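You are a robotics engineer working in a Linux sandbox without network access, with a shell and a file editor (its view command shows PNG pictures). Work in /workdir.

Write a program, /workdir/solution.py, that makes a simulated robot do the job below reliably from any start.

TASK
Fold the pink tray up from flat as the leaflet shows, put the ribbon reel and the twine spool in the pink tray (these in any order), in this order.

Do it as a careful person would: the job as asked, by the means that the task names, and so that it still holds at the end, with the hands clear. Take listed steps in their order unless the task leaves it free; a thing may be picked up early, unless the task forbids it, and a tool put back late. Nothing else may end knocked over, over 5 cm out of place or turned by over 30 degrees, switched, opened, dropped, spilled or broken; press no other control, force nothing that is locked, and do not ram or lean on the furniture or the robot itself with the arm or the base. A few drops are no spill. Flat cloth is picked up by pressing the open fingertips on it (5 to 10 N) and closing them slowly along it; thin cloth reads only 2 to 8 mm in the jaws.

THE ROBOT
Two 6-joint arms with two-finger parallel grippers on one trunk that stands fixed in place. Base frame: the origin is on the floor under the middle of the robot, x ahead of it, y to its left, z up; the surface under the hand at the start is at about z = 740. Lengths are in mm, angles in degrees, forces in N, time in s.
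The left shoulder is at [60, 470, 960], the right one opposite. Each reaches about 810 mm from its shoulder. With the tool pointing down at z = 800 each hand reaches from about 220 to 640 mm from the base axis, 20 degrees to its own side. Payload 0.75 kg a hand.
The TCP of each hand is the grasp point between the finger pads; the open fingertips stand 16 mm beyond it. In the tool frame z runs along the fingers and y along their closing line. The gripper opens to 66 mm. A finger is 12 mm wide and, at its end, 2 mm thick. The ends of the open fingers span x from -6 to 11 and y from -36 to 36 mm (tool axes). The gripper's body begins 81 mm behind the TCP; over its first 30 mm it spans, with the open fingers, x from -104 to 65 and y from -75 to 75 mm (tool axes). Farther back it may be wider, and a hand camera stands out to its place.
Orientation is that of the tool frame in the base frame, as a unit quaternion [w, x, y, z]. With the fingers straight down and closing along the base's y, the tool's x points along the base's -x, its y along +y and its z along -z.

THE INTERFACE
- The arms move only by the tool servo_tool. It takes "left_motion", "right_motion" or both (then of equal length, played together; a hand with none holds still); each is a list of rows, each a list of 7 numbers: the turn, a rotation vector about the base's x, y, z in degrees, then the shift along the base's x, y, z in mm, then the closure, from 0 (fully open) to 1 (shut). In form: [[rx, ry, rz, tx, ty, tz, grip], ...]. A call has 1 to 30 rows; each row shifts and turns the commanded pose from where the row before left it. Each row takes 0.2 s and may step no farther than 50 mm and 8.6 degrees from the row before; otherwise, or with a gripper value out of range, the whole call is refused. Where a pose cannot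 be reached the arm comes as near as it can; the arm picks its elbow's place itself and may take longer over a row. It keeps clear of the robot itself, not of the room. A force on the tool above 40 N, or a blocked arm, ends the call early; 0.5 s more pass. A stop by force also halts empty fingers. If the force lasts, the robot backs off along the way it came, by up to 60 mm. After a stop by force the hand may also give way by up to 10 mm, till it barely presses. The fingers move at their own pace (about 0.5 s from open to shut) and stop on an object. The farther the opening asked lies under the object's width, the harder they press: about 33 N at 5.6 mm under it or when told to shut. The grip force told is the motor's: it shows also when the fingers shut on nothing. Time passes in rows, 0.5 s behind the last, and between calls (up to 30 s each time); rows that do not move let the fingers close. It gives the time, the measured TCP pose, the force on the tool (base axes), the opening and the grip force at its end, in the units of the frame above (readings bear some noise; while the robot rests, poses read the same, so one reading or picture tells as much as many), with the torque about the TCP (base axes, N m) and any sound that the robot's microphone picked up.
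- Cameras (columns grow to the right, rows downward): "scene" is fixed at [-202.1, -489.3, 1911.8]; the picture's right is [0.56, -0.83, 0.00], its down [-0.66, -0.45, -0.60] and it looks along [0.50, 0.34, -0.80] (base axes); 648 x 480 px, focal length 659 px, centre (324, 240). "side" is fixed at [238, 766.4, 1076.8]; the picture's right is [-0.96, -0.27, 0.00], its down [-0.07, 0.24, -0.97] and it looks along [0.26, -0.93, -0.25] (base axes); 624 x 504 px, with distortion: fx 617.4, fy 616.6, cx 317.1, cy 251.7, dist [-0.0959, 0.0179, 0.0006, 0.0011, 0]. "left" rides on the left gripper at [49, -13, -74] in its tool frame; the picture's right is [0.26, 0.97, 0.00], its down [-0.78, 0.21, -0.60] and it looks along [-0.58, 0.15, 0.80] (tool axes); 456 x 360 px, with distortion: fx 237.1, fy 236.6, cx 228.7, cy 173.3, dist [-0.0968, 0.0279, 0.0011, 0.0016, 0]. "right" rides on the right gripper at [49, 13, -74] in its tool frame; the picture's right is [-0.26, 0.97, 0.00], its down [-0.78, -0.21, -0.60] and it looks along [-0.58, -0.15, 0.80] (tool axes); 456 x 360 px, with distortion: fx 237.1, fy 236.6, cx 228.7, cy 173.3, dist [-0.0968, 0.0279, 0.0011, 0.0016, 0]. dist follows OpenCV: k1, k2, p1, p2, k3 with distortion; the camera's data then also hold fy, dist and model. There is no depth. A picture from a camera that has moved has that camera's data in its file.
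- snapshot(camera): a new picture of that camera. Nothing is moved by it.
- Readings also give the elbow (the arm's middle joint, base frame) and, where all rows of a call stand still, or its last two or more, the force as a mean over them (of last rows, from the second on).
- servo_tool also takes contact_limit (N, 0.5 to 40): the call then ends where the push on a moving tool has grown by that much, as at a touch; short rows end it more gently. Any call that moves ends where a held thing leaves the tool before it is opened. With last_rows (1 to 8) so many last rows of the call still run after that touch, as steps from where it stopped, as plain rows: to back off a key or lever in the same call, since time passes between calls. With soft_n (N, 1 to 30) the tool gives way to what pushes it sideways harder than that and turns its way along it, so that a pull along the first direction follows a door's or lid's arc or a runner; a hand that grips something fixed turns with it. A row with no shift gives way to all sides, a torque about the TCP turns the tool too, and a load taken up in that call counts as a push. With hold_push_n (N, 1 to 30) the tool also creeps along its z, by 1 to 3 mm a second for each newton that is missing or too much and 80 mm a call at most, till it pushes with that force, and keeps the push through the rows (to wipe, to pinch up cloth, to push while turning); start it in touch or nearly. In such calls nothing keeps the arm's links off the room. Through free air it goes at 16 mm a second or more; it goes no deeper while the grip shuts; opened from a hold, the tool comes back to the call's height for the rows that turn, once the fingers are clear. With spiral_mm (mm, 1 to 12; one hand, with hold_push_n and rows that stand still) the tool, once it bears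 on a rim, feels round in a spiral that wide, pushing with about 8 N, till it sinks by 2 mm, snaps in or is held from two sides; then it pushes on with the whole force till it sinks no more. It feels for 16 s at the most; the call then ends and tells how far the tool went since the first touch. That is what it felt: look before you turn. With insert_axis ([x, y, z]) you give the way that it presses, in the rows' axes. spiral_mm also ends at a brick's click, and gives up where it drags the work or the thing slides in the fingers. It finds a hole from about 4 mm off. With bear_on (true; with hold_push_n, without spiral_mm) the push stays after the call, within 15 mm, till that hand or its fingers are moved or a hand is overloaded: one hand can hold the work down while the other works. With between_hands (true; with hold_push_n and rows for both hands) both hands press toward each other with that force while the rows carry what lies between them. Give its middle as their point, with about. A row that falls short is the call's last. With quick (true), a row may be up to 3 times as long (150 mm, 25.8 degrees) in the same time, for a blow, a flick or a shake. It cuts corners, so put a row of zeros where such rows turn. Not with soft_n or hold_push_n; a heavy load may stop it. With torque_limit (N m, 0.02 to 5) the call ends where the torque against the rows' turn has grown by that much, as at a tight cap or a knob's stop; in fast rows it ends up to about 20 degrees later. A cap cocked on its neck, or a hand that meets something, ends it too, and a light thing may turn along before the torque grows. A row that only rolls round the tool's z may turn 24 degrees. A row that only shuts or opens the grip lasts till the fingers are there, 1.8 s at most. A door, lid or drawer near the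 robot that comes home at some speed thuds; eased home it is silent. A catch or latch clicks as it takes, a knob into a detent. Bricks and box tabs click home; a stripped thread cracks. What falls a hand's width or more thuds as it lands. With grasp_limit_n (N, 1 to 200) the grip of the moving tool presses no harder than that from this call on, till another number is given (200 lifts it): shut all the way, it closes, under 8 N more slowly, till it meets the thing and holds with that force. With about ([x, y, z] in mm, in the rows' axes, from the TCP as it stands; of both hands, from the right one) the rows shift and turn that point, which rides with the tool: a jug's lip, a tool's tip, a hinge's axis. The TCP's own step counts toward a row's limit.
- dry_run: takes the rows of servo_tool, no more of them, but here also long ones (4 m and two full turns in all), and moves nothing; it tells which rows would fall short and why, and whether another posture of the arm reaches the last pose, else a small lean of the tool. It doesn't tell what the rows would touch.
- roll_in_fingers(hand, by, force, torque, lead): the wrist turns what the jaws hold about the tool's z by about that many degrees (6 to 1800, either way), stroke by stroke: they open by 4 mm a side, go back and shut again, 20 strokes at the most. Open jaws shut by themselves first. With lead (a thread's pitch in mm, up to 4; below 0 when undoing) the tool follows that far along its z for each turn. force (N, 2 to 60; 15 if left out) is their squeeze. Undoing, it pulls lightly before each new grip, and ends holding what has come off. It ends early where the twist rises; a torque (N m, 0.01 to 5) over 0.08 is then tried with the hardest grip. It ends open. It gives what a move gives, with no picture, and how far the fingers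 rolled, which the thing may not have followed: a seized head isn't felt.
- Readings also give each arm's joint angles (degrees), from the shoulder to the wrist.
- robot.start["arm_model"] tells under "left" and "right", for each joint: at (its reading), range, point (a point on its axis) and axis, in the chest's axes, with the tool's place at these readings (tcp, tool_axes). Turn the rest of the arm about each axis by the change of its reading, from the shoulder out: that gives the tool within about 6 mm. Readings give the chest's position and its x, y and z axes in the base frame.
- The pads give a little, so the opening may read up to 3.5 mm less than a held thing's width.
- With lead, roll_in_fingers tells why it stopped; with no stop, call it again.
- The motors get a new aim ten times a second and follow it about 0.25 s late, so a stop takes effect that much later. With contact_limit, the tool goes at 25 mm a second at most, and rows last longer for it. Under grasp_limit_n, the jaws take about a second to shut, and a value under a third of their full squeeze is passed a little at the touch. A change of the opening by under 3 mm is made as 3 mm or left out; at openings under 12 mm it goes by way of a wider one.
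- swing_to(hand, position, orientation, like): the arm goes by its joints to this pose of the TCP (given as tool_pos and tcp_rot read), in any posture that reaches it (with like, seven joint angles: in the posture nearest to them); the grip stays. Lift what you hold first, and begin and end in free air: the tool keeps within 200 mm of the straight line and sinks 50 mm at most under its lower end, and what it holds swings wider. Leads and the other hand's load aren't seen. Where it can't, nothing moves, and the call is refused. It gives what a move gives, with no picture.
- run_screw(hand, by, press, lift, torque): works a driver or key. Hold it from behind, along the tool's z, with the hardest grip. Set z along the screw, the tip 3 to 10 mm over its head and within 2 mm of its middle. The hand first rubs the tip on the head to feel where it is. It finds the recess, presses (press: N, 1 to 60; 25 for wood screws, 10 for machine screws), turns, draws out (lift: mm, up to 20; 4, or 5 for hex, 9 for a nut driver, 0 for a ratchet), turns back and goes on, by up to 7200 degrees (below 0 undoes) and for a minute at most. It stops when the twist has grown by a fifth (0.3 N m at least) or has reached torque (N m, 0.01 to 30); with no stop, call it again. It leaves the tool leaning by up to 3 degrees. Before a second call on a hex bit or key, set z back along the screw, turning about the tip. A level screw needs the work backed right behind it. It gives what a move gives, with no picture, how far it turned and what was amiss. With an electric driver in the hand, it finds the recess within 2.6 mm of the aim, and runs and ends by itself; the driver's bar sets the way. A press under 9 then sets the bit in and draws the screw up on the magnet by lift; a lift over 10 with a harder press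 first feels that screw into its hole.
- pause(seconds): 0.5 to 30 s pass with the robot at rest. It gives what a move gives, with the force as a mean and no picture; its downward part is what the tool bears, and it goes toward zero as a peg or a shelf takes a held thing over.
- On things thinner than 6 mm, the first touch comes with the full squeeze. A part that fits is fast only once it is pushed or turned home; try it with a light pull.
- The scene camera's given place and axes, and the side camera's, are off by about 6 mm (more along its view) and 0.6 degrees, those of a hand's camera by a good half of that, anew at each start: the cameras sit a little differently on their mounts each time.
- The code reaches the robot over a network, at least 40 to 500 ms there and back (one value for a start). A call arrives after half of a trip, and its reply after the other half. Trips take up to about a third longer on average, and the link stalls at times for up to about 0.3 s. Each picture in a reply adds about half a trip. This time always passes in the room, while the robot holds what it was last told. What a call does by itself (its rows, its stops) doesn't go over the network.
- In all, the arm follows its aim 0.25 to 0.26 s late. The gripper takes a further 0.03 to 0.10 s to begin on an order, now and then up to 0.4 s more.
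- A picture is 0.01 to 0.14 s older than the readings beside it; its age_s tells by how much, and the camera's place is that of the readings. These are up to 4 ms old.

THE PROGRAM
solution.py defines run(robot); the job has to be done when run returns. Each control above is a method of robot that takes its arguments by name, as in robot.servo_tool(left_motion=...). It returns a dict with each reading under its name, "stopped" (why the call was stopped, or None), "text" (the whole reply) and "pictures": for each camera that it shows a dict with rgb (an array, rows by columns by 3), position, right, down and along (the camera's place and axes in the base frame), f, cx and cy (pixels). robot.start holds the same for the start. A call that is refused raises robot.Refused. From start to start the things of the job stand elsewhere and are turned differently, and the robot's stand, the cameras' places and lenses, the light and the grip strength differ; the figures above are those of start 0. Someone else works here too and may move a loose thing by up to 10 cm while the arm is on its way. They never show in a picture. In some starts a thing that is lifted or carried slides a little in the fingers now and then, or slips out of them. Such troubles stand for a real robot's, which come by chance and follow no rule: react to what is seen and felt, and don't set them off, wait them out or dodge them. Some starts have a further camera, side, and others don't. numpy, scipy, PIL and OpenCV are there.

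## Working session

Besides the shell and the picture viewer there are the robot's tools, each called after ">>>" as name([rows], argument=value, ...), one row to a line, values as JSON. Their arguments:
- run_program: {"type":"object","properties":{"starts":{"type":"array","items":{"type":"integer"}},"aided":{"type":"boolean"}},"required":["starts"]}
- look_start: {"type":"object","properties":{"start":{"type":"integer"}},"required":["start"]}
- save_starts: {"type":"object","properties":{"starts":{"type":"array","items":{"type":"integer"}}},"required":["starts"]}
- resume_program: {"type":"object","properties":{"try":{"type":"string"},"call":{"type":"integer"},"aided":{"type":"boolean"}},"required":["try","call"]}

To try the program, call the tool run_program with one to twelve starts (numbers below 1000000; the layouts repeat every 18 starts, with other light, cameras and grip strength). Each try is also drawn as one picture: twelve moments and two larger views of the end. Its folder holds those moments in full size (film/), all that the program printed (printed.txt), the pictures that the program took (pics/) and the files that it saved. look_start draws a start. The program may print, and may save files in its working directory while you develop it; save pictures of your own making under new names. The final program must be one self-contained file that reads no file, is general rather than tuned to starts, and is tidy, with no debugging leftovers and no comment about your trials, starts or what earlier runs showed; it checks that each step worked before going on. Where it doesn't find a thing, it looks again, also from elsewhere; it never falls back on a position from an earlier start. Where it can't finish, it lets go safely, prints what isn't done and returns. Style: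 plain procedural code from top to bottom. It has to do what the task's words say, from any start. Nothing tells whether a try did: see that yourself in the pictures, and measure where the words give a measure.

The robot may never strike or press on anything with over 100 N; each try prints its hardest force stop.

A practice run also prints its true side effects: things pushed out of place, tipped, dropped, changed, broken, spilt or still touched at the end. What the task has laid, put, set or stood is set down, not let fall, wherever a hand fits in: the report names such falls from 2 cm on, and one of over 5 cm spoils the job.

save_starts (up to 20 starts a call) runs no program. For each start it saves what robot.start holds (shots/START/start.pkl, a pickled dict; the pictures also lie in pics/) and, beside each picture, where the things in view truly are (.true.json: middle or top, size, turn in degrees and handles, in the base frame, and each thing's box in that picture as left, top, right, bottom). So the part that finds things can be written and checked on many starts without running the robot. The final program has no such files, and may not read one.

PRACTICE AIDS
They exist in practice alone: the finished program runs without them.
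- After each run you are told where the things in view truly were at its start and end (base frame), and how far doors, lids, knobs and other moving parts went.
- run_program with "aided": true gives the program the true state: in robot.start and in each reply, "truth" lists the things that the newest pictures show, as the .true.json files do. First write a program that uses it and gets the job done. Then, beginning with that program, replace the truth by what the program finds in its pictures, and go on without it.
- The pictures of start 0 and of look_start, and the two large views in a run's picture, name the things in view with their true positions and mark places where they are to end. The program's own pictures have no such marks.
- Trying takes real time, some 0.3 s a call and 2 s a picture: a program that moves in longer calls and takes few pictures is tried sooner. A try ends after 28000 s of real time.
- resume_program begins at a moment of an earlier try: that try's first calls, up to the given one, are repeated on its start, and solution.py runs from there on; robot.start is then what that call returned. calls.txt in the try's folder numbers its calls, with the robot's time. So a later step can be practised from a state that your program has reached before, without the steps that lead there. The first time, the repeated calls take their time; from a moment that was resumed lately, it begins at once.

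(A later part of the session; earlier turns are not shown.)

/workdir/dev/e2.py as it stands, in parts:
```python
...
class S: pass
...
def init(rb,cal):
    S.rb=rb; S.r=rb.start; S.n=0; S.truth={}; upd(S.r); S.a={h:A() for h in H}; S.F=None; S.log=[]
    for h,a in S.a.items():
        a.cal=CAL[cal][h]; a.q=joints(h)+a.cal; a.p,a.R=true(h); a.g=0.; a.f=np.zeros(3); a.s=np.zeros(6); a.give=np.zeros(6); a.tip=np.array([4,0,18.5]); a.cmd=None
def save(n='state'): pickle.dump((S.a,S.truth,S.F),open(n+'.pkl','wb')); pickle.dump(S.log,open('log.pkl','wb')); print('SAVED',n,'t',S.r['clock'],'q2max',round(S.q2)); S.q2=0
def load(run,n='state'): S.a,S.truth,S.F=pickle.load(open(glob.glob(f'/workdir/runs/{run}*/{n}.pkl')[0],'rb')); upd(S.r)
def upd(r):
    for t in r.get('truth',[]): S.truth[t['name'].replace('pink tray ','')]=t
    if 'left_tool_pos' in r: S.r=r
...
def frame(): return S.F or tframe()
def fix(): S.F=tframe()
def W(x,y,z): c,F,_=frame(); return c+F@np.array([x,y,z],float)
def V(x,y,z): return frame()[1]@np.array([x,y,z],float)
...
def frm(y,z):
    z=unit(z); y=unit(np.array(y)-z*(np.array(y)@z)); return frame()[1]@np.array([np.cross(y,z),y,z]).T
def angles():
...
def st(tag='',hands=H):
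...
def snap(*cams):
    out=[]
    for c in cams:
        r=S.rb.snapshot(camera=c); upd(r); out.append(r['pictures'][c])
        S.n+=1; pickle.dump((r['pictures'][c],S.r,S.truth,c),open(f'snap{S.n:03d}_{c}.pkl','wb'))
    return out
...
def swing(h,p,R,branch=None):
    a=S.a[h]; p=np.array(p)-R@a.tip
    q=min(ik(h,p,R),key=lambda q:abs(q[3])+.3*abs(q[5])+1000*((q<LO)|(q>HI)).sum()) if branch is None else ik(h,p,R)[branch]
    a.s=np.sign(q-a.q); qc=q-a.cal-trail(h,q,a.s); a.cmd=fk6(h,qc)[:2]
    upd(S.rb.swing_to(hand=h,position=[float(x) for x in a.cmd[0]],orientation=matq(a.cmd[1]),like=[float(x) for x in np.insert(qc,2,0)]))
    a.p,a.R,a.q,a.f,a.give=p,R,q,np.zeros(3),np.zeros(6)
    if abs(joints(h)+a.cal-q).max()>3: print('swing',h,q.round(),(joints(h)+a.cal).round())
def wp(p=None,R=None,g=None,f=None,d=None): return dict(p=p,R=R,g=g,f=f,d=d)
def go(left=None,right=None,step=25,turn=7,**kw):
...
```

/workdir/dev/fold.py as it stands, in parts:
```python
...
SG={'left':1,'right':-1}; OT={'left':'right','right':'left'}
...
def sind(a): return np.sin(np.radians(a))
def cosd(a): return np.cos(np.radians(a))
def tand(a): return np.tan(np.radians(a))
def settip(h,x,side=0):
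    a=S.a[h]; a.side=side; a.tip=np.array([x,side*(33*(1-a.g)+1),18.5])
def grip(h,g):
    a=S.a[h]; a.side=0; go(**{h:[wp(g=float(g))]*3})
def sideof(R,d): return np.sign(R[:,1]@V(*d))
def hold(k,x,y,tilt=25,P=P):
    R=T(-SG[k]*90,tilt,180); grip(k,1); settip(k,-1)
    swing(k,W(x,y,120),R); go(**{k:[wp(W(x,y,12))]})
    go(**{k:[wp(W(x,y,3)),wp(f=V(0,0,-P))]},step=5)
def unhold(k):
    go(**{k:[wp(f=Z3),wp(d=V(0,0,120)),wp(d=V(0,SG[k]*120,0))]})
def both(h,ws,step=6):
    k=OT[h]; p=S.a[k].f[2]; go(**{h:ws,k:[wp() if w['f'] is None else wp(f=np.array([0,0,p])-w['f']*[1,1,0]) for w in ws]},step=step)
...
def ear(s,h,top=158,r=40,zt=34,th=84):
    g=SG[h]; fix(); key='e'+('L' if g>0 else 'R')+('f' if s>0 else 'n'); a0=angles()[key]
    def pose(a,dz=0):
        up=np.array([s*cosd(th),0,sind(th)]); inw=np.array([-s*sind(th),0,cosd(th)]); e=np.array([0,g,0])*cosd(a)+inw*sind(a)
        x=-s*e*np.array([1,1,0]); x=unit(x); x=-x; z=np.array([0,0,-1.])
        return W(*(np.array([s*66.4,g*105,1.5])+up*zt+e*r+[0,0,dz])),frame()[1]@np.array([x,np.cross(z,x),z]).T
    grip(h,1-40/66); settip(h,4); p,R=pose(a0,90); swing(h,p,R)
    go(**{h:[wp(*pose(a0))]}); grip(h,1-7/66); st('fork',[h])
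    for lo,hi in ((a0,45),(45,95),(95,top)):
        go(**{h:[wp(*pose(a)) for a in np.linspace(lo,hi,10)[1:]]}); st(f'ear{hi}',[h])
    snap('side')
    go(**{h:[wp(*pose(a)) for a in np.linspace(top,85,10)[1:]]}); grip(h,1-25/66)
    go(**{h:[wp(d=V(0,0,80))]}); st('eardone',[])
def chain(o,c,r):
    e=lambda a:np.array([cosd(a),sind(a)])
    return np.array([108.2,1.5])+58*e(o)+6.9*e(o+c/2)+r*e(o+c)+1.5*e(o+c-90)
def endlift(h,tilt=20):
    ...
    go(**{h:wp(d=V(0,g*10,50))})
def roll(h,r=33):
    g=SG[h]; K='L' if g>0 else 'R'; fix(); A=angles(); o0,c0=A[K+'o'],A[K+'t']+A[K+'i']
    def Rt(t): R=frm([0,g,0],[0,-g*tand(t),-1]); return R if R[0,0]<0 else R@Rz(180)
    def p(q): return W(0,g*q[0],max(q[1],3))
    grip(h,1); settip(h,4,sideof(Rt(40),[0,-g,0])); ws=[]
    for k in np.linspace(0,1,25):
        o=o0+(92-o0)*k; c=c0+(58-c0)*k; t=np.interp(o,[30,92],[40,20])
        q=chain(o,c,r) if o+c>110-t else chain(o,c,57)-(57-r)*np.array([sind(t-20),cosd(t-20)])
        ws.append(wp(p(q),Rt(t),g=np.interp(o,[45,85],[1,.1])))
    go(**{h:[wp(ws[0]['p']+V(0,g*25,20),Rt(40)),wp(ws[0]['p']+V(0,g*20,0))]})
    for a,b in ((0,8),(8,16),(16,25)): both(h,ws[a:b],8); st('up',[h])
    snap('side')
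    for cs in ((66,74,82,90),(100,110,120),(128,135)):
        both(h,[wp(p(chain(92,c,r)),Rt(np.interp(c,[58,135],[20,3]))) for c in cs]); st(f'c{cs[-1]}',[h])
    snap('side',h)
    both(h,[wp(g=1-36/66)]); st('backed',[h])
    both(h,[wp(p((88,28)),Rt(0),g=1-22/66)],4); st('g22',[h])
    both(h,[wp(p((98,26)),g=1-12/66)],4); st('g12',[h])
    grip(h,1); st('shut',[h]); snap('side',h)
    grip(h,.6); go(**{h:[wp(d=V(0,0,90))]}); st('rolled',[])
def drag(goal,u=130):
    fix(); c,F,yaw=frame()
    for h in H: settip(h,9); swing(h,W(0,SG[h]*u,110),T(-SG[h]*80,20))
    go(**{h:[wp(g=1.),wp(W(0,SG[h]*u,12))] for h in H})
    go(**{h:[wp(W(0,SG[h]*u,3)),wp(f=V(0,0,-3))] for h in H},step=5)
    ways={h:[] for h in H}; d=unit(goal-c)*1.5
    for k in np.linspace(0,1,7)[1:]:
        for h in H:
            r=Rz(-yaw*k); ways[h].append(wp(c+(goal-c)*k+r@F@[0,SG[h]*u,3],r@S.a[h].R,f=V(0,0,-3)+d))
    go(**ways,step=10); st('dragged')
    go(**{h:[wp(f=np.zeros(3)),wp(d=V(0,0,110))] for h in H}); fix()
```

```bash
cd /workdir; cat dev/kin.py; echo -----; cat dev/body.py; echo -----; cat dev/m.py; ls runs/036_start9 runs/036_start9/pics runs/036_start9/film; tail -30 runs/036_start9/calls.txt; cat runs/036_start9/printed.txt
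```

```text
import numpy as np
from scipy.spatial.transform import Rotation as Rot
def rot(axis,deg):
    a=np.array(axis,float); return Rot.from_rotvec(a/np.linalg.norm(a)*np.radians(deg)).as_matrix()
def qmat(q): return Rot.from_quat([q[1],q[2],q[3],q[0]]).as_matrix()
def matq(R):
    q=Rot.from_matrix(R).as_quat(); return [float(q[3]),float(q[0]),float(q[1]),float(q[2])]
def unit(v): v=np.array(v,float); return v/np.linalg.norm(v)
def fk(model,q,chest=np.array([0,0,960.])):
    R=np.eye(3); t=np.zeros(3); pts=[]
    for a,p,at,qi in zip(model['axis'],model['point'],model['at'],q):
        pts.append(R@np.array(p)+t+chest)
        if np.linalg.norm(a)<.5: continue
        r=rot(a,qi-at); p=np.array(p)
        t=R@(p-r@p)+t; R=R@r
    return R@np.array(model['tcp'])+t+chest, R@np.array(model['tool_axes']).T, pts
SH={'left':np.array([60,470,960.]),'right':np.array([60,-470,960.])}
L1=np.hypot(59.5,300); A1=np.degrees(np.arctan2(59.5,300)); L2=300.; L3=199.7
def Ry(d): return rot([0,1,0],d)
def Rz(d): return rot([0,0,1],d)
def wrap(a): return (a+180)%360-180
def ik(hand,p,R):
    """both wrist branches, elbow up, in reading convention (6 joints)"""
    w=np.array(p)-L3*R[:,2]-SH[hand]
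    q1=np.degrees(np.arctan2(w[1],w[0])); r=np.hypot(w[0],w[1]); d=np.hypot(r,w[2])
    if d>L1+L2-.01: return []
    ph=np.degrees(np.arctan2(r,w[2]))
    a=np.degrees(np.arccos((L1*L1+d*d-L2*L2)/(2*L1*d))); b=np.degrees(np.arccos((L2*L2+d*d-L1*L1)/(2*L2*d)))
    q2=ph-a-A1; q3=ph+b-q2
    M=(Rz(q1)@Ry(q2+q3)).T@R
    out=[]
    for s in (1,-1):
        q5=s*np.degrees(np.arccos(np.clip(M[2,2],-1,1)))
        q4=np.degrees(np.arctan2(s*M[1,2],s*M[0,2])); q6=np.degrees(np.arctan2(s*M[2,1],-s*M[2,0]))
        g=-1 if hand=='left' else 1
        out.append(np.array([g*q1,q2,q3,g*q4,q5,g*q6]))
    return out
def tool(heading,tilt,roll=0):
    return Rz(heading)@Ry(180-tilt)@Rz(roll)
def fk6(hand,q):
    """q in reading convention; returns p,R, joint points, joint axes"""
    g=-1 if hand=='left' else 1
    R=np.eye(3); p=SH[hand].copy(); pts=[]; ax=[]
    for a,d,qi in zip(([0,0,g],[0,1,0],[0,1,0],[0,0,g],[0,1,0],[0,0,g]),([0,0,0],[59.5,0,300],[0,0,200],[0,0,100],[0,0,104.7],[0,0,95]),q):
        pts.append(p); ax.append(R@a); R=R@rot(a,qi); p=p+R@d
    return p,R,np.array(pts),np.array(ax)
def gravity(hand,q):
    p,R,pts,ax=fk6(hand,q)
    com=[(pts[1]+pts[2])/2+.2*(pts[2]-pts[1]),(pts[2]+pts[3])/2,(pts[3]+pts[4])/2,pts[4]+.6*(pts[5]-pts[4]),p+R@[-20,0,-105]]
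    m=[.8,.79,.32,.41,.9]
    return np.array([sum(ax[j]@np.cross(com[k]-pts[j],[0,0,-9.81*m[k]]) for k in range(max(j-1,0),5)) for j in range(6)])/1000
-----
import numpy as np
from scipy.spatial import cKDTree
def box(x,y,z,s=7):
    g=[np.linspace(a,b,max(2,int(abs(b-a)/s)+1)) for a,b in (x,y,z)]
    return np.stack(np.meshgrid(*g),-1).reshape(-1,3)
def body(h,g):
    P=[box((-25,25),(-75,75),(-110,-81)),box((-38,18),(-18,18),(-150,-95)),box((-22,22),(-22,22),(-230,-150)),box((-115,-60),(-22,22),(-130,-78)),box((-60,-30),(-15,15),(-145,-120)),box((44,66),np.array([-11,11])+(-14 if h=='left' else 14),(-93,-71))]
    for z in np.arange(18.5,-81,-6):
        k=min((18.5-z)/53,1)
        for s in (1,-1): P.append(box((-1-21*k,9+15*k),(s*33*(1-g),s*(33*(1-g)+2+18*k)),(z,z)))
    return np.vstack(P)
def gap(A,B):
    P=[p+body(h,g)@R.T for h,(p,R,g) in (('left',A),('right',B))]
    d,i=cKDTree(P[0]).query(P[1],distance_upper_bound=40); j=d.argmin()
    return d[j],(body('left',A[2])[min(i[j],len(P[0])-1)],body('right',B[2])[j])
-----
#!/usr/bin/env python3
"""montage: m.py run cols scale name[:x0,y0,x1,y1] ..."""
import sys,cv2,glob,numpy as np
run=glob.glob(f'/workdir/runs/{sys.argv[1]}*')[0]; cols=int(sys.argv[2]); w=int(sys.argv[3]); ims=[]
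for a in sys.argv[4:]:
    n,*crop=a.split(':')
    for f in sorted(glob.glob(f'{run}/pics/{n}.png') or glob.glob(f'{run}/{n}.png') or glob.glob(f'{run}/{n}.jpg')):
        im=cv2.imread(f)
        if crop:
            x0,y0,x1,y1=map(int,crop[0].split(',')); im=im[y0:y1,x0:x1]
        s=min(w/im.shape[1],w*.79/im.shape[0])
        im=cv2.resize(im,None,fx=s,fy=s,interpolation=cv2.INTER_CUBIC if s>1 else cv2.INTER_AREA)
        c=np.zeros((int(w*.79)+1,w+1,3),np.uint8); c[:im.shape[0],:im.shape[1]]=im
        cv2.putText(c,f.split('/')[-1][:-4],(4,16),0,.55,(0,255,255),1); ims.append(c)
while len(ims)%cols: ims.append(ims[0]*0)
cv2.imwrite('/workdir/tmp/a.png',np.vstack([np.hstack(ims[i:i+cols]) for i in range(0,len(ims),cols)]))
runs/036_start9:
c.pkl
calls.txt
film
film.png
log.pkl
pics
printed.txt
snap001_side.pkl
snap002_side.pkl
snap003_right.pkl
snap004_side.pkl
snap005_right.pkl
snap006_side.pkl
solution.py
state.pkl

runs/036_start9/film:
00_117s.png
01_125s.png
02_132s.png
03_142s.png
04_150s.png
05_161s.png
06_172s.png
07_182s.png
08_192s.png
09_205s.png
10_217s.png
11_221s.png

runs/036_start9/pics:
117_side.json
117_side.png
121_side.json
121_side.png
122_right.json
122_right.png
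128_side.json
128_side.png
129_right.json
129_right.png
132_side.json
132_side.png
70 172.4 s servo_tool
71 173.7 s servo_tool
72 175.2 s servo_tool
73 176.6 s servo_tool
74 178.1 s swing_to
75 179.8 s servo_tool
76 182.4 s servo_tool
77 188.6 s servo_tool
78 191.0 s servo_tool
79 192.3 s servo_tool
80 193.6 s servo_tool
81 195.3 s servo_tool
82 199.6 s servo_tool
83 202.2 s servo_tool
84 204.8 s servo_tool
85 205.2 s snapshot
86 206.8 s servo_tool
87 208.9 s servo_tool
88 210.0 s servo_tool
89 210.2 s snapshot
90 210.5 s snapshot
91 211.9 s servo_tool
92 213.7 s servo_tool
93 215.5 s servo_tool
94 217.3 s servo_tool
95 217.5 s snapshot
96 217.8 s snapshot
97 219.4 s servo_tool
98 220.9 s servo_tool
99 221.1 s snapshot
in t182 @384,-27,741 y-94 eLf=-9 eLn=-23 eRf=80 eRn=81 f=78 n=78 |r [1 -236 2] e[0.9 -7 1.7] F[-2 -14 14]
to72 t189 @385,-26,741 y-93 Ri=42 Rt=28 eLf=-9 eLn=-23 eRf=80 eRn=81 f=78 n=78 |r [1 -194 57] e[1.1 -3.8 -0.7] F[-6 -11 10]
free t191 @385,-26,741 y-93 Ri=16 Rt=11 eLf=-9 eLn=-23 eRf=80 eRn=81 f=78 n=78
SAVED c t 192.3 q2max 47
up t200 @385,-26,741 y-93 Ri=29 Ro=16 Rt=22 eLf=-9 eLn=-23 eRf=80 eRn=81 f=78 n=78 |r [2 -187 59] e[2 -3.6 -1.2] F[-0 -2 -6]
up t202 @385,-26,741 y-93 Ri=35 Ro=48 Rt=27 eLf=-9 eLn=-23 eRf=80 eRn=81 f=78 n=78 |r [3 -138 90] e[3.2 -3.8 0.3] F[-4 -5 2] g18.0
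up t205 @385,-26,741 y-93 Ri=38 Ro=85 Rt=29 eLf=-9 eLn=-23 eRf=88 eRn=88 f=77 n=78 |r [5 -76 86] e[4.9 -1.2 3 ] F[-4 -6 3] g58.5
c90 t207 @385,-26,741 y-93 Ri=45 Ro=87 Rt=43 eLf=-9 eLn=-23 eRf=89 eRn=89 f=77 n=78 |r [5 -67 70] e[5.3 0.8 5.3] F[-3 -5 3] g58.8
c120 t209 @385,-26,741 y-93 Ri=67 Ro=87 Rt=48 eLf=-9 eLn=-23 eRf=89 eRn=89 f=78 n=78 |r [5 -69 52] e[4.9 2.5 5 ] F[-2 -4 5] g58.8
c135 t210 @385,-26,741 y-93 Ri=80 Ro=88 Rt=44 eLf=-9 eLn=-23 eRf=89 eRn=89 f=78 n=78 |r [5 -72 45] e[4.8 4.4 6.6] F[-2 -4 5] g58.8
backed t212 @385,-26,741 y-93 Ri=88 Ro=88 Rt=41 eLf=-9 eLn=-23 eRf=89 eRn=89 f=78 n=78 |r [4 -75 43] e[3.8 0.7 4.4] F[-4 -6 6] g36.3
g22 t214 @385,-26,741 y-93 Ri=107 Ro=89 Rt=35 eLf=-9 eLn=-23 eRf=89 eRn=89 f=79 n=79 |r [4 -86 41] e[4.1 1.8 13.3] F[-7 -9 16] g25.5
g12 t216 @385,-26,741 y-93 Ri=113 Ro=89 Rt=36 eLf=-9 eLn=-23 eRf=89 eRn=89 f=80 n=80 |r [4 -94 41] e[4.3 4.5 15.1] F[2 4 9] g20.7
shut t217 @385,-26,741 y-93 Ri=116 Ro=90 Rt=42 eLf=-9 eLn=-23 eRf=90 eRn=90 f=81 n=81 |r [4 -96 41] e[4.5 2.5 15 ] F[-5 -7 15] g16.5
rolled t221 @384,-26,741 y-94 Ri=65 Ro=51 Rt=25 eLf=-9 eLn=-23 eRf=80 eRn=81 f=82 n=79
SAVED state t 220.9 q2max 47
```

```bash
cd /workdir; python3 dev/m.py 036 3 520 '117_side:100,150,500,470' '121_side:100,150,500,470' '128_side:100,150,500,470' 122_right 129_right '132_side:100,150,500,470'
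```

```text
(no output)
```

View /workdir/tmp/a.png

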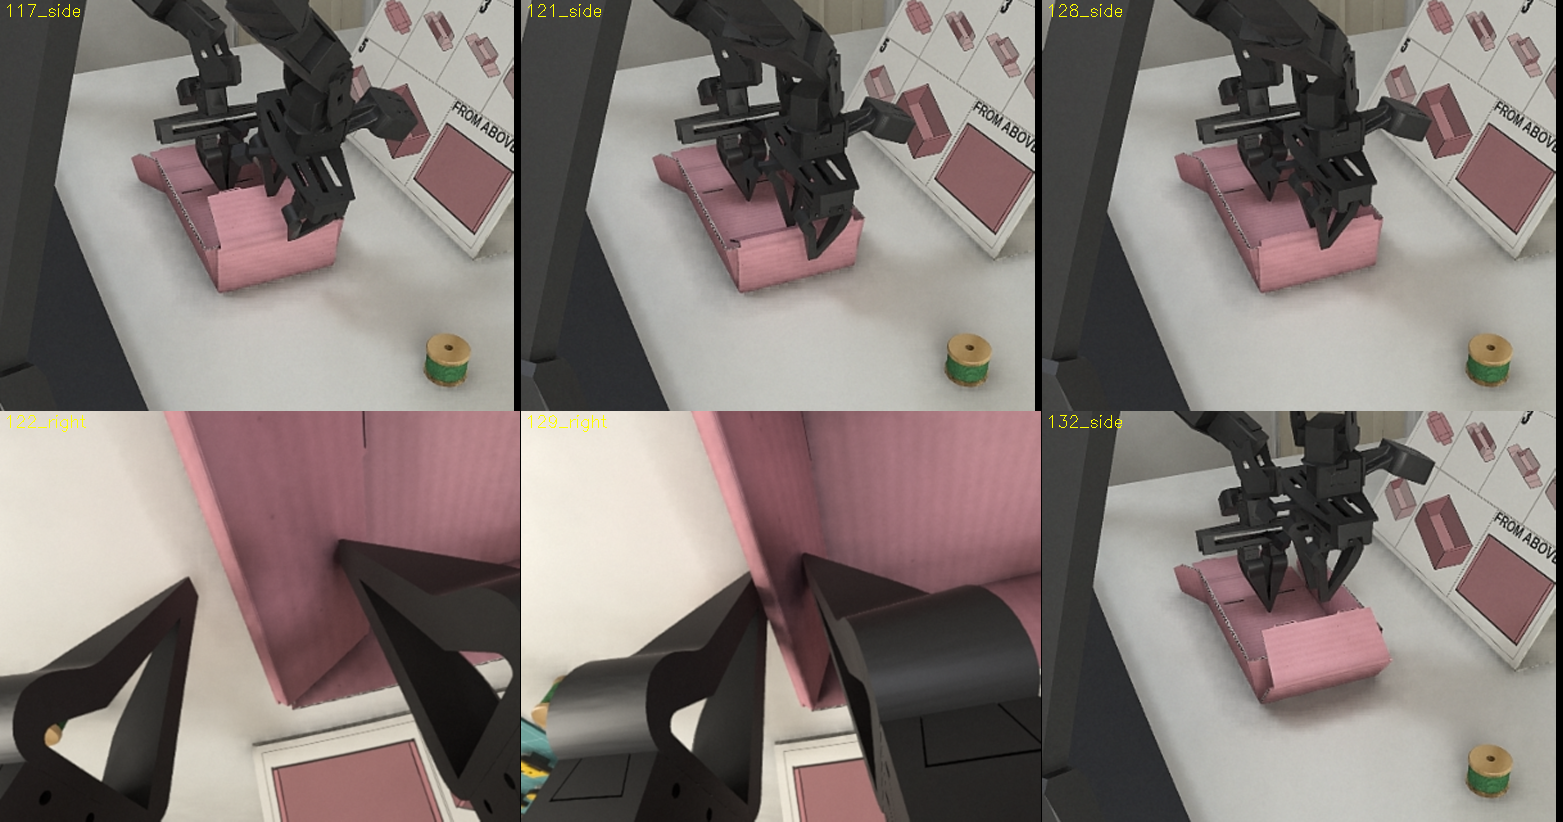

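```bash
cd /workdir; cat >> dev/fold.py <<'E'
def refold(s,h,tops,K=4.5,dwell=0):
    k=OT[h]; g=SG[h]; key='f' if s>0 else 'n'; fix()
    y=max(-90,-85-frame()[0][1]); hold(k,-s*30,y+40,P=16)
    def Rt(t,l=20): return frm([g,0,0],[-s*tand(t),-g*tand(l),-1])
    def pt(a,y,r,o=0): return W(s*(66.4+r*cosd(a)+o*sind(a)),y,1.5+r*sind(a)-o*cosd(a))
    def frc(a,n,t): return V(-s*(n*cosd(a)+t*sind(a)),0,-n*sind(a)+t*cosd(a))
    R=Rt(20); grip(h,0); settip(h,9,sideof(R,[s,0,0]))
    swing(h,pt(65,y,46.5)+[0,0,70],R); go(**{h:wp(pt(65,y,46.5))})
    for top,dw in tops:
        a0=angles()[key]
        both(h,[wp(pt(a,y,46.5,1.5),Rt(np.interp(a,[80,130],[20,30])),f=frc(a,0,K*max(a-a0,0)/46.5)) for a in np.linspace(72,top,25)]); st(f'fold{top}',[h])
        if dw: upd(S.rb.pause(seconds=dw)); st('dwell',[h])
        both(h,[wp(pt(a,y,46.5,1.5),Rt(np.interp(a,[80,130],[20,30])),f=frc(a,0,K*max(a-90,0)/46.5)) for a in np.linspace(top-6,66,15)]); st('rest',[])
    go(**{h:[wp(d=V(0,0,70)),wp(d=V(0,g*130,0))]}); unhold(k); st('done',[])
E
cat > solution.py <<'E'
import sys; sys.path.insert(0,'/workdir/dev')
from fold import *
def run(robot):
    init(robot,9); load('034','a'); fix(); st('start',[])
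    refold(1,'right',[(150,0),(150,25),(162,0),(162,0),(170,0),(178,0)]); save('a')
    refold(-1,'right',[(162,0),(170,0),(178,0)]); save('b')
    snap('side')
E
```

```text
(no output)
```

>>> resume_program(try="034", call=46, aided=true)

```text
refused: try: one of 025_start9, 026_start9, 027_start9, 028_start9, 029_start9, 030_start9, 031_start9, 032_start9, 033_start9, 034_start9, 035_start9, 036_start9
```

>>> resume_program(try="034_start9", call=46, aided=true)

```text
start 9: the program crashed; ended at 263 s after 34 calls; force stops 1, the hardest at 41 N; side effects: ct box is still touched; ct box front is still touched; picture: runs/037_start9/film.png
truly, at the start (base frame, mm): pink tray middle [352.0, 71.0, 741.0], turned -97.0 degrees; ribbon reel middle [463.0, 372.0, 750.0], turned -128.0 degrees; pink tray inside top [356.0, 70.0, 743.0], turned -97.0 degrees; twine spool middle [458.0, -329.0, 755.0], turned 75.0 degrees; pink tray right inner wall middle [326.0, -129.0, 741.0], turned to 0.0 degrees (shut 90.0, open 0.0); pink tray right wall top middle [330.0, -97.0, 741.0], turned to 0.0 degrees (shut 90.0, open 0.0); pink tray right outer wall middle [334.0, -65.0, 741.0], turned to 0.0 degrees (shut 90.0, open 0.0); pink tray right back ear middle [428.0, -75.0, 741.0], turned to 0.0 degrees (shut 90.0, open 0.0); pink tray right front ear middle [241.0, -50.0, 741.0], turned to 0.0 degrees (shut 90.0, open 0.0); pink tray left outer wall middle [370.0, 207.0, 741.0], turned to 0.0 degrees (shut 90.0, open 0.0); pink tray left front ear middle [276.0, 217.0, 741.0], turned to 0.0 degrees (shut 90.0, open 0.0); pink tray front wall middle [257.0, 83.0, 741.0], turned to 0.0 degrees (shut 90.0, open 0.0); pink tray back wall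 middle [447.0, 59.0, 741.0], turned to 0.0 degrees (shut 90.0, open 0.0); pink tray left wall top middle [374.0, 239.0, 741.0], turned to 0.0 degrees (shut 90.0, open 0.0); pink tray left inner wall middle [378.0, 271.0, 741.0], turned to 0.0 degrees (shut 90.0, open 0.0); pink tray left back ear middle [463.0, 192.0, 741.0], turned to 0.0 degrees (shut 90.0, open 0.0)
truly, at the end (base frame, mm): pink tray middle [387.0, -24.0, 741.0], turned -94.0 degrees; ribbon reel middle [463.0, 372.0, 750.0], turned -128.0 degrees; pink tray inside top [391.0, -24.0, 743.0], turned -94.0 degrees; twine spool middle [458.0, -329.0, 755.0], turned 75.0 degrees; pink tray back wall middle [451.0, -28.0, 771.0], turned to 94.6 degrees (shut 90.0, open 0.0); pink tray front wall middle [348.0, -21.0, 752.0], turned to 159.2 degrees (shut 90.0, open 0.0); pink tray right front ear middle [329.0, -132.0, 778.0], turned to -75.1 degrees (shut 90.0, open 0.0); pink tray right outer wall middle [378.0, -161.0, 742.0], turned to 0.3 degrees (shut 90.0, open 0.0); pink tray right back ear middle [462.0, -157.0, 771.0], turned to -41.1 degrees (shut 90.0, open 0.0); pink tray right wall top middle [375.0, -193.0, 742.0], turned to 0.0 degrees (shut 90.0, open 0.0); pink tray left front ear middle [344.0, 92.0, 778.0], turned to -75.1 degrees (shut 90.0, open 0.0); pink tray right inner wall middle [373.0, -225.0, 742.0], turned to -0.0 degrees (shut 90.0, open 0.0); pink tray left outer wall middle [397.0, 114.0, 742.0], turned to 0.6 degrees (shut 90.0, open 0.0); pink tray left wall top middle [399.0, 146.0, 742.0], turned to 0.1 degrees (shut 90.0, open 0.0); pink tray left inner wall middle [401.0, 178.0, 743.0], turned to -0.0 degrees (shut 90.0, open 0.0); card tray leaflet middle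 [700.0, 0.0, 873.0], turned -94.0 degrees
truly, parts that move: pink tray right inner wall turns from 90 (shut) to 0 (open) degrees: 0 at the start, 0 to 0 on the way, -0 at the end; pink tray right wall top turns from 90 (shut) to 0 (open) degrees: 0 at the start, 0 to 0 on the way, 0 at the end; pink tray right outer wall turns from 90 (shut) to 0 (open) degrees: 0 at the start, 0 to 0.3 on the way, 0.3 at the end; pink tray right back ear turns from 90 (shut) to 0 (open) degrees: 0 at the start, -78.6 to 0 on the way, -41.1 at the end; pink tray right front ear turns from 90 (shut) to 0 (open) degrees: 0 at the start, -78.9 to 0 on the way, -75.1 at the end; pink tray left outer wall turns from 90 (shut) to 0 (open) degrees: 0 at the start, 0 to 0.6 on the way, 0.6 at the end; pink tray left front ear turns from 90 (shut) to 0 (open) degrees: 0 at the start, -78.9 to 0 on the way, -75.1 at the end; pink tray front wall turns from 90 (shut) to 0 (open) degrees: 0 at the start, 0 to 161.5 on the way, 159.2 at the end
.4677668053807205), (array([  25.,  -75., -110.]), array([-99.3, -14.7, -78. ])))
rest t220 @384,-25,741 y-94 eLf=-9 eLn=-23 eRf=-41 eRn=-23 f=95 n=79
done t226 @384,-26,741 y-94 eLf=-9 eLn=-23 eRf=-41 eRn=-23 f=95 n=79
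SAVED a t 226.1 q2max 52
fold162 t243 @384,-26,741 y-94 eLf=-9 eLn=-69 eRf=-41 eRn=-69 f=95 n=159 |r [-21 -59 18] e[1.2 -0.4 1.1] F[-6 -7 17]
rest t247 @384,-26,741 y-94 eLf=-9 eLn=-34 eRf=-41 eRn=-34 f=95 n=86
CLOSE (np.float64(7.832609032443027), (array([  25.,   75., -110.]), array([-99.3,  14.7, -78. ])))
fold170 t253 @385,-25,741 y-94 eLf=-9 eLn=-79 eRf=-41 eRn=-79 f=95 n=162 |r [-21 -58 17] e[0.3 0.6 5.8] F[-13 -15 26]
rest t257 @385,-25,741 y-94 eLf=-9 eLn=-38 eRf=-41 eRn=-38 f=95 n=91
CLOSE (np.float64(4.188593273823112), (array([  25.,   75., -110.]), array([-99.3,  14.7, -78. ])))
!! t263 @387,-24,741 y-94 Lo=1 eLf=-9 eLn=-76 eRf=-41 eRn=-76 f=95 n=159 |l [31 -16 4] e[1.4 2.6 0.6] F[-4 2 0] |r [-20 -57 18] e[-0.1 1.9 13.1] F[-3 -3 6] STOP stopped in row 25 (right hand): the force on the tool passed its limit
stopped in row 25 (right hand): the force on the tool passed its limit at 41 N (the readings are from after the stop); the commanded pose is now the measured one
Traceback (most recent call last):
  File "solution.py", line 6, in run
    refold(-1,'right',[(162,0),(170,0),(178,0)]); save('b')
    ~~~~~~^^^^^^^^^^^^^^^^^^^^^^^^^^^^^^^^^^^^^^
  File "/workdir/dev/fold.py", line 121, in refold
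    both(h,[wp(pt(a,y,46.5,1.5),Rt(np.interp(a,[80,130],[20,30])),f=frc(a,0,K*max(a-a0,0)/46.5)) for a in np.linspace(72,top,25)]); st(f'fold{top}',[h])
    ~~~~^^^^^^^^^^^^^^^^^^^^^^^^^^^^^^^^^^^^^^^^^^^^^^^^^^^^^^^^^^^^^^^^^^^^^^^^^^^^^^^^^^^^^^^^^^^^^^^^^^^^^^^^^^^^^^^^^^^^^^^^^^
  File "/workdir/dev/fold.py", line 19, in both
    k=OT[h]; p=S.a[k].f[2]; go(**{h:ws,k:[wp() if w['f'] is None else wp(f=np.array([0,0,p])-w['f']*[1,1,0]) for w in ws]},step=step)
                            ~~^^^^^^^^^^^^^^^^^^^^^^^^^^^^^^^^^^^^^^^^^^^^^^^^^^^^^^^^^^^^^^^^^^^^^^^^^^^^^^^^^^^^^^^^^^^^^^^^^^^^^^^
  File "/workdir/dev/e2.py", line 107, in go
    if S.r['stopped']: st('!!'); print(S.r['stopped']); raise RuntimeError('stopped')
                                                        ^^^^^^^^^^^^^^^^^^^^^^^^^^^^^
RuntimeError: stopped
```

```bash
cd /workdir; grep -v CLOSE runs/037_start9/printed.txt | head -24; cat runs/037_start9/calls.txt | sed -n '46,80p' | tr '\n' ';'
```

```text
start t121 @384,-26,741 y-94 eLf=-9 eLn=-23 eRf=-9 eRn=-23 f=81 n=79
fold150 t138 @384,-26,741 y-94 eLf=-9 eLn=-23 eRf=-22 eRn=-23 f=145 n=79 |r [33 -61 30] e[6.2 -1.6 3.7] F[9 4 12]
rest t142 @384,-26,741 y-94 eLf=-9 eLn=-23 eRf=-10 eRn=-23 f=83 n=79
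fold150 t148 @384,-26,741 y-94 eLf=-9 eLn=-23 eRf=-21 eRn=-23 f=144 n=79 |r [32 -60 31] e[5.5 -1.2 4.6] F[8 3 11]
dwell t173 @384,-25,741 y-94 eLf=-9 eLn=-23 eRf=-28 eRn=-23 f=147 n=79 |r [31 -60 29] e[4.6 -1.5 3 ] F[6 -1 10]
rest t177 @384,-25,741 y-94 eLf=-9 eLn=-23 eRf=-14 eRn=-23 f=88 n=79
fold162 t183 @384,-25,741 y-94 eLf=-9 eLn=-23 eRf=-37 eRn=-23 f=150 n=79 |r [31 -60 27] e[8.1 -0.7 9.9] F[6 1 20] g64.8
rest t187 @384,-25,741 y-94 eLf=-9 eLn=-23 eRf=-27 eRn=-23 f=89 n=79
fold162 t193 @384,-25,741 y-94 eLf=-9 eLn=-23 eRf=-68 eRn=-23 f=159 n=79 |r [27 -61 21] e[4.3 -1.8 3.6] F[4 -2 16]
rest t197 @384,-25,741 y-94 eLf=-9 eLn=-23 eRf=-34 eRn=-23 f=91 n=79
fold170 t203 @384,-25,741 y-94 eLf=-9 eLn=-23 eRf=-76 eRn=-23 f=161 n=79 |r [26 -61 19] e[4.9 -2 7.9] F[3 -2 23] g64.5
rest t207 @384,-25,741 y-94 eLf=-9 eLn=-23 eRf=-38 eRn=-23 f=93 n=79
fold178 t214 @384,-25,741 y-94 eLf=-9 eLn=-23 eRf=-79 eRn=-23 f=161 n=79 |r [27 -61 19] e[7.1 -1.8 14.4] F[-3 -8 30] g63.6
rest t220 @384,-25,741 y-94 eLf=-9 eLn=-23 eRf=-41 eRn=-23 f=95 n=79
done t226 @384,-26,741 y-94 eLf=-9 eLn=-23 eRf=-41 eRn=-23 f=95 n=79
SAVED a t 226.1 q2max 52
fold162 t243 @384,-26,741 y-94 eLf=-9 eLn=-69 eRf=-41 eRn=-69 f=95 n=159 |r [-21 -59 18] e[1.2 -0.4 1.1] F[-6 -7 17]
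rest t247 @384,-26,741 y-94 eLf=-9 eLn=-34 eRf=-41 eRn=-34 f=95 n=86
fold170 t253 @385,-25,741 y-94 eLf=-9 eLn=-79 eRf=-41 eRn=-79 f=95 n=162 |r [-21 -58 17] e[0.3 0.6 5.8] F[-13 -15 26]
rest t257 @385,-25,741 y-94 eLf=-9 eLn=-38 eRf=-41 eRn=-38 f=95 n=91
!! t263 @387,-24,741 y-94 Lo=1 eLf=-9 eLn=-76 eRf=-41 eRn=-76 f=95 n=159 |l [31 -16 4] e[1.4 2.6 0.6] F[-4 2 0] |r [-20 -57 18] e[-0.1 1.9 13.1] F[-3 -3 6] STOP stopped in row 25 (right hand): the force on the tool passed its limit
stopped in row 25 (right hand): the force on the tool passed its limit at 41 N (the readings are from after the stop); the commanded pose is now the measured one
Traceback (most recent call last):
46 120.9 s servo_tool;47 122.2 s servo_tool;48 123.4 s swing_to;49 125.1 s servo_tool;50 126.8 s servo_tool;51 128.2 s servo_tool;52 130.6 s swing_to;53 131.9 s servo_tool;54 137.9 s servo_tool;55 141.8 s servo_tool;56 147.7 s servo_tool;57 173.4 s pause;58 177.3 s servo_tool;59 183.4 s servo_tool;60 187.4 s servo_tool;61 193.4 s servo_tool;62 197.3 s servo_tool;63 203.4 s servo_tool;64 207.4 s servo_tool;65 213.5 s servo_tool;66 220.2 s servo_tool;67 222.7 s servo_tool;68 226.1 s servo_tool;69 227.4 s servo_tool;70 229.2 s swing_to;71 230.9 s servo_tool;72 232.6 s servo_tool;73 233.9 s servo_tool;74 235.6 s swing_to;75 236.9 s servo_tool;76 242.9 s servo_tool;77 246.8 s servo_tool;78 252.9 s servo_tool;79 256.8 s servo_tool;80 263.1 s servo_tool;
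```

```bash
cd /workdir; python3 - <<'E'
s=open('dev/fold.py').read()
a=s.index("    snap('side')\n    for cs in ((66"); b=s.index("def drag(")
s=s[:a]+'''    both(h,[wp(p(chain(92,c,r)),Rt(np.interp(c,[58,135],[20,3]))) for c in (66,74,82,90)]); st('c90',[h])
    def fin(c):
        q=chain(90,c,np.interp(c,[90,130],[r,rf])); q[0]+=0
        return wp(p(q),Rt(np.interp(c,[90,130],[13,0])),g=float(np.clip(1-(110.5-q[0]-1)/66,.1,1)))
    for cs in ((100,110,120),(128,135,142),(150,158),(165,170),(175,180)):
        both(h,[fin(c) for c in cs]); st(f'c{cs[-1]}',[h])
    grip(h,1); st('shut',[h]); snap('side',h); print(S.r['text'][-300:])
    grip(h,.7); st('open',[h]); go(**{h:[wp(d=V(0,0,90))]}); st('rolled',[])
'''+s[b:]
s=s.replace("def roll(h,r=33):","def roll(h,r=33,rf=45):").replace("st(f'ear{hi}',[h])\n    snap('side')","st(f'ear{hi}',[h])")
open('dev/fold.py','w').write(s)
E
grep -n "def run" -A12 runs/035_start9/solution.py
cat > solution.py <<'E'
import sys; sys.path.insert(0,'/workdir/dev')
from fold import *
def run(robot):
    init(robot,9); load('037','a'); fix(); st('start',[])
    refold(-1,'right',[(151,30)]); save('a')
    fix(); hold('left',0,-55,15,14)
    ear(1,'right'); ear(-1,'right'); save('b')
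    endlift('right'); save('c')
    roll('right'); snap('side'); save('d')
E
```

```text
3:def run(robot):
4-    init(robot,9); load('034','a'); fix()
5-    hold('left',0,65,15,14)
6-    ear(1,'right'); ear(-1,'right'); save('b')
7-    endlift('right'); save('c')
8-    roll('right')
9-    snap('side')
10-    save()
```

```bash
cd /workdir; sed -i "s/hold('left',0,-55,15,14)/hold('left',0,75,15,14)/" solution.py
```

```text
(no output)
```

>>> resume_program(try="037_start9", call=68, aided=true)

```text
start 9: the program ran to its end; ended at 384 s after 60 calls; force stops 0; side effects: ct box is still touched; picture: runs/038_start9/film.png
truly, at the start (base frame, mm): pink tray middle [352.0, 71.0, 741.0], turned -97.0 degrees; ribbon reel middle [463.0, 372.0, 750.0], turned -128.0 degrees; pink tray inside top [356.0, 70.0, 743.0], turned -97.0 degrees; twine spool middle [458.0, -329.0, 755.0], turned 75.0 degrees; pink tray right inner wall middle [326.0, -129.0, 741.0], turned to 0.0 degrees (shut 90.0, open 0.0); pink tray right wall top middle [330.0, -97.0, 741.0], turned to 0.0 degrees (shut 90.0, open 0.0); pink tray right outer wall middle [334.0, -65.0, 741.0], turned to 0.0 degrees (shut 90.0, open 0.0); pink tray right back ear middle [428.0, -75.0, 741.0], turned to 0.0 degrees (shut 90.0, open 0.0); pink tray right front ear middle [241.0, -50.0, 741.0], turned to 0.0 degrees (shut 90.0, open 0.0); pink tray left outer wall middle [370.0, 207.0, 741.0], turned to 0.0 degrees (shut 90.0, open 0.0); pink tray left front ear middle [276.0, 217.0, 741.0], turned to 0.0 degrees (shut 90.0, open 0.0); pink tray front wall middle [257.0, 83.0, 741.0], turned to 0.0 degrees (shut 90.0, open 0.0); pink tray back wall middle [447.0, 59.0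, 741.0], turned to 0.0 degrees (shut 90.0, open 0.0); pink tray left wall top middle [374.0, 239.0, 741.0], turned to 0.0 degrees (shut 90.0, open 0.0); pink tray left inner wall middle [378.0, 271.0, 741.0], turned to 0.0 degrees (shut 90.0, open 0.0); pink tray left back ear middle [463.0, 192.0, 741.0], turned to 0.0 degrees (shut 90.0, open 0.0)
truly, at the end (base frame, mm): pink tray middle [382.0, -24.0, 741.0], turned -95.0 degrees; ribbon reel middle [463.0, 372.0, 750.0], turned -128.0 degrees; pink tray inside top [386.0, -25.0, 743.0], turned -95.0 degrees; twine spool middle [458.0, -329.0, 755.0], turned 75.0 degrees; pink tray right inner wall middle [371.0, -141.0, 806.0], turned to 49.6 degrees (shut 90.0, open 0.0); pink tray left outer wall middle [394.0, 113.0, 742.0], turned to 0.5 degrees (shut 90.0, open 0.0); pink tray right wall top middle [369.0, -168.0, 790.0], turned to 53.5 degrees (shut 90.0, open 0.0); pink tray left wall top middle [397.0, 145.0, 742.0], turned to 0.1 degrees (shut 90.0, open 0.0); pink tray left front ear middle [314.0, 114.0, 769.0], turned to -23.2 degrees (shut 90.0, open 0.0); pink tray right outer wall middle [370.0, -151.0, 764.0], turned to 50.8 degrees (shut 90.0, open 0.0); pink tray right front ear middle [334.0, -128.0, 771.0], turned to 85.1 degrees (shut 90.0, open 0.0); pink tray front wall middle [314.0, -18.0, 771.0], turned to 87.3 degrees (shut 90.0, open 0.0); pink tray back wall middle [449.0, -30.0, 771.0], turned to 87.4 degrees (shut 90.0, open 0.0); pink tray left inner wall middle [399.0, 177.0, 742.0], turned to 0.0 degrees (shut 90.0, open 0.0); card tray leaflet middle [700.0, 0.0, 873.0], turned -94.0 degrees; foam sticker f middle [540.0, -473.0, 754.0], turned -90.0 degrees
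truly, parts that move: pink tray right inner wall turns from 90 (shut) to 0 (open) degrees: 0 at the start, 0 to 78.5 on the way, 49.6 at the end; pink tray right wall top turns from 90 (shut) to 0 (open) degrees: 0 at the start, 0 to 98.9 on the way, 53.5 at the end; pink tray right outer wall turns from 90 (shut) to 0 (open) degrees: 0 at the start, 0 to 90.6 on the way, 50.8 at the end; pink tray right back ear turns from 90 (shut) to 0 (open) degrees: 0 at the start, -78.6 to 153.2 on the way, 85.1 at the end; pink tray right front ear turns from 90 (shut) to 0 (open) degrees: 0 at the start, -47.1 to 154.4 on the way, 85.1 at the end; pink tray left outer wall turns from 90 (shut) to 0 (open) degrees: 0 at the start, 0 to 0.5 on the way, 0.5 at the end; pink tray left front ear turns from 90 (shut) to 0 (open) degrees: 0 at the start, -47.1 to 0 on the way, -23.2 at the end; pink tray front wall turns from 90 (shut) to 0 (open) degrees: 0 at the start, 0 to 151.4 on the way, 87.3 at the end
 -78. ])))
ear158 t332 @384,-25,741 y-94 eLf=-9 eLn=-23 eRf=80 eRn=154 f=83 n=84 |r [-52 -69 36] e[3.4 -1.2 -0.9] F[5 6 -2] g6.0
CLOSE (np.float64(6.5007662712904635), (array([ 66.,  -3., -93.]), array([-115. ,    7.3,  -78. ])))
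eardone t339 @384,-25,741 y-94 eLf=-9 eLn=-23 eRf=80 eRn=81 f=83 n=82
SAVED b t 339.3 q2max 46
in t346 @384,-25,741 y-94 eLf=-9 eLn=-23 eRf=80 eRn=81 f=83 n=82 |r [2 -235 2] e[1.8 -5.5 1.7] F[-2 -12 10]
to72 t353 @384,-24,741 y-94 Ri=23 Rt=42 eLf=-9 eLn=-23 eRf=80 eRn=81 f=83 n=82 |r [1 -197 56] e[0.9 -6.5 -1.8] F[-8 -13 12]
free t355 @384,-24,741 y-94 Ri=5 Rt=16 eLf=-9 eLn=-23 eRf=80 eRn=81 f=83 n=82
SAVED c t 356.5 q2max 46
up t364 @384,-24,741 y-94 Ri=14 Ro=16 Rt=32 eLf=-9 eLn=-23 eRf=80 eRn=81 f=83 n=82 |r [1 -190 57] e[1 -2.3 -1.2] F[-0 -1 -7]
up t367 @384,-24,741 y-94 Ri=17 Ro=50 Rt=38 eLf=-9 eLn=-23 eRf=81 eRn=81 f=83 n=82 |r [3 -138 89] e[2.7 -2.9 -0.4] F[-4 -7 2] g18.0
up t369 @384,-24,741 y-94 Ri=18 Ro=90 Rt=39 eLf=-9 eLn=-23 eRf=90 eRn=90 f=83 n=82 |r [5 -74 87] e[4.6 0.7 3.5] F[-4 -5 4] g58.5
c90 t371 @384,-24,741 y-94 Ri=20 Ro=90 Rt=62 eLf=-9 eLn=-23 eRf=90 eRn=92 f=83 n=82 |r [5 -67 69] e[5.1 1.6 4.7] F[-3 -4 4] g58.8
c120 t373 @384,-24,741 y-94 Ri=26 Ro=91 Rt=86 eLf=-9 eLn=-23 eRf=92 eRn=94 f=84 n=84 |r [5 -66 46] e[4.9 -0.6 3.1] F[-3 -7 5] g45.6
c142 t375 @384,-24,741 y-94 Ri=40 Ro=90 Rt=98 eLf=-9 eLn=-23 eRf=90 eRn=93 f=86 n=86 |r [5 -74 32] e[4.8 -0.9 4.3] F[0 -0 8] g35.4
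c158 t376 @384,-24,741 y-94 Ri=57 Ro=90 Rt=99 eLf=-9 eLn=-23 eRf=90 eRn=92 f=86 n=86 |r [5 -84 23] e[4.7 -1.1 3.4] F[3 2 5] g25.5
c170 t378 @384,-24,741 y-94 Ri=68 Ro=89 Rt=94 eLf=-9 eLn=-23 eRf=90 eRn=90 f=86 n=86 |r [5 -91 23] e[4.8 1.4 7 ] F[4 6 1] g21.0
c180 t379 @384,-24,741 y-94 Ri=75 Ro=89 Rt=89 eLf=-9 eLn=-23 eRf=90 eRn=90 f=86 n=86 |r [4 -95 23] e[4.5 4.4 8.5] F[5 7 2] g19.2
shut t380 @384,-24,741 y-94 Ri=76 Ro=89 Rt=88 eLf=-9 eLn=-23 eRf=90 eRn=90 f=86 n=86 |r [5 -96 23] e[5.1 3.9 8.5] F[-1 -2 6] g18.9
ht_gripper_force: 27.1
right_joint angles: [48.9, 38.4, 0.0, 89.2, -6.3, 50.5, 52.9]
right_elbow: [213.1, -294.0, 1158.0]
right joints allow a turn about the tool's z of: [120.0, -220.0]
chest position: [-0.2, -0.1, 960.0]
chest axes: [[1.0, 0.0, 0.0003], [0.0, 1.0, 0.0001], [-0.0003, -0.0001, 1.0]]
open t383 @384,-24,741 y-94 Ri=78 Ro=89 Rt=87 eLf=-9 eLn=-23 eRf=90 eRn=90 f=86 n=86 |r [4 -96 23] e[4.3 4.2 8.1] F[0 -0 6] g18.9
rolled t384 @382,-24,741 y-95 Ri=50 Ro=51 Rt=54 eLf=-9 eLn=-23 eRf=85 eRn=85 f=87 n=87
SAVED d t 384.1 q2max 46
```

```bash
cd /workdir; cat runs/038_start9/printed.txt | cut -c1-220 | head -24
```

```text
start t226 @384,-26,741 y-94 eLf=-9 eLn=-23 eRf=-41 eRn=-23 f=95 n=79
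fold151 t243 @384,-25,741 y-94 eLf=-9 eLn=-34 eRf=-41 eRn=-34 f=95 n=148 |r [-26 -59 26] e[0.3 0.1 0.6] F[-7 -6 12]
dwell t274 @384,-25,741 y-94 eLf=-9 eLn=-47 eRf=-41 eRn=-47 f=95 n=151 |r [-24 -59 24] e[2 0.2 -1.2] F[-5 -2 8]
rest t278 @384,-25,741 y-94 eLf=-9 eLn=-23 eRf=-41 eRn=-23 f=95 n=90
done t284 @384,-25,741 y-94 eLf=-9 eLn=-23 eRf=-41 eRn=-23 f=95 n=90
SAVED a t 284.0 q2max 60
fork t296 @384,-25,741 y-94 eLf=-9 eLn=-23 eRf=-46 eRn=-23 f=94 n=90 |r [97 -135 32] e[1.2 -0.3 -0.2] F[2 -0 -1] g6.0
ear45 t301 @384,-25,741 y-94 eLf=-9 eLn=-23 eRf=34 eRn=-23 f=92 n=90 |r [44 -137 37] e[2.5 -3.9 -1 ] F[7 5 -3] g6.0
ear95 t303 @384,-25,741 y-94 eLf=-9 eLn=-23 eRf=89 eRn=-23 f=90 n=90 |r [33 -105 39] e[2.3 -3.9 -0.3] F[-4 -8 2] g6.0
ear158 t307 @384,-25,741 y-94 eLf=-9 eLn=-23 eRf=153 eRn=-23 f=83 n=90 |r [54 -68 37] e[-0.8 -0.4 -0.3] F[-6 -7 2] g6.0
eardone t314 @384,-25,741 y-94 eLf=-9 eLn=-23 eRf=80 eRn=-23 f=83 n=90
fork t321 @384,-25,741 y-94 eLf=-9 eLn=-23 eRf=80 eRn=-24 f=83 n=88 |r [-84 -143 33] e[1.1 -1.5 -0.6] F[-1 -0 0] g6.0
ear45 t326 @384,-25,741 y-94 eLf=-9 eLn=-23 eRf=80 eRn=39 f=83 n=89 |r [-43 -134 36] e[-1.1 -0.6 -1.9] F[-5 -7 2] g6.3
ear95 t328 @384,-25,741 y-94 eLf=-9 eLn=-23 eRf=80 eRn=92 f=83 n=89 |r [-29 -103 38] e[1 -1.7 -1.2] F[-4 -8 2] g6.0
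CLOSE (np.float64(5.738088966458677), (array([ 66.,  -3., -93.]), array([-115. ,  -14.7,  -78. ])))
ear158 t332 @384,-25,741 y-94 eLf=-9 eLn=-23 eRf=80 eRn=154 f=83 n=84 |r [-52 -69 36] e[3.4 -1.2 -0.9] F[5 6 -2] g6.0
CLOSE (np.float64(6.5007662712904635), (array([ 66.,  -3., -93.]), array([-115. ,    7.3,  -78. ])))
eardone t339 @384,-25,741 y-94 eLf=-9 eLn=-23 eRf=80 eRn=81 f=83 n=82
SAVED b t 339.3 q2max 46
in t346 @384,-25,741 y-94 eLf=-9 eLn=-23 eRf=80 eRn=81 f=83 n=82 |r [2 -235 2] e[1.8 -5.5 1.7] F[-2 -12 10]
to72 t353 @384,-24,741 y-94 Ri=23 Rt=42 eLf=-9 eLn=-23 eRf=80 eRn=81 f=83 n=82 |r [1 -197 56] e[0.9 -6.5 -1.8] F[-8 -13 12]
free t355 @384,-24,741 y-94 Ri=5 Rt=16 eLf=-9 eLn=-23 eRf=80 eRn=81 f=83 n=82
SAVED c t 356.5 q2max 46
up t364 @384,-24,741 y-94 Ri=14 Ro=16 Rt=32 eLf=-9 eLn=-23 eRf=80 eRn=81 f=83 n=82 |r [1 -190 57] e[1 -2.3 -1.2] F[-0 -1 -7]
```

```bash
cd /workdir; ls runs/038_start9/pics; tail -28 runs/038_start9/calls.txt | tr '\n' ';'; python3 dev/m.py 038 2 780 '*_right' '*_side:100,150,500,470'
```

```text
162_side.json
162_side.png
163_right.json
163_right.png
167_side.json
167_side.png
101 332.0 s servo_tool;102 336.5 s servo_tool;103 337.8 s servo_tool;104 339.3 s servo_tool;105 340.6 s servo_tool;106 342.1 s swing_to;107 343.8 s servo_tool;108 346.4 s servo_tool;109 352.9 s servo_tool;110 355.2 s servo_tool;111 356.5 s servo_tool;112 357.9 s servo_tool;113 359.6 s servo_tool;114 363.6 s servo_tool;115 366.6 s servo_tool;116 369.2 s servo_tool;117 370.8 s servo_tool;118 373.4 s servo_tool;119 374.9 s servo_tool;120 376.5 s servo_tool;121 377.8 s servo_tool;122 378.9 s servo_tool;123 380.2 s servo_tool;124 380.4 s snapshot;125 380.7 s snapshot;126 382.6 s servo_tool;127 384.1 s servo_tool;128 384.3 s snapshot;
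```

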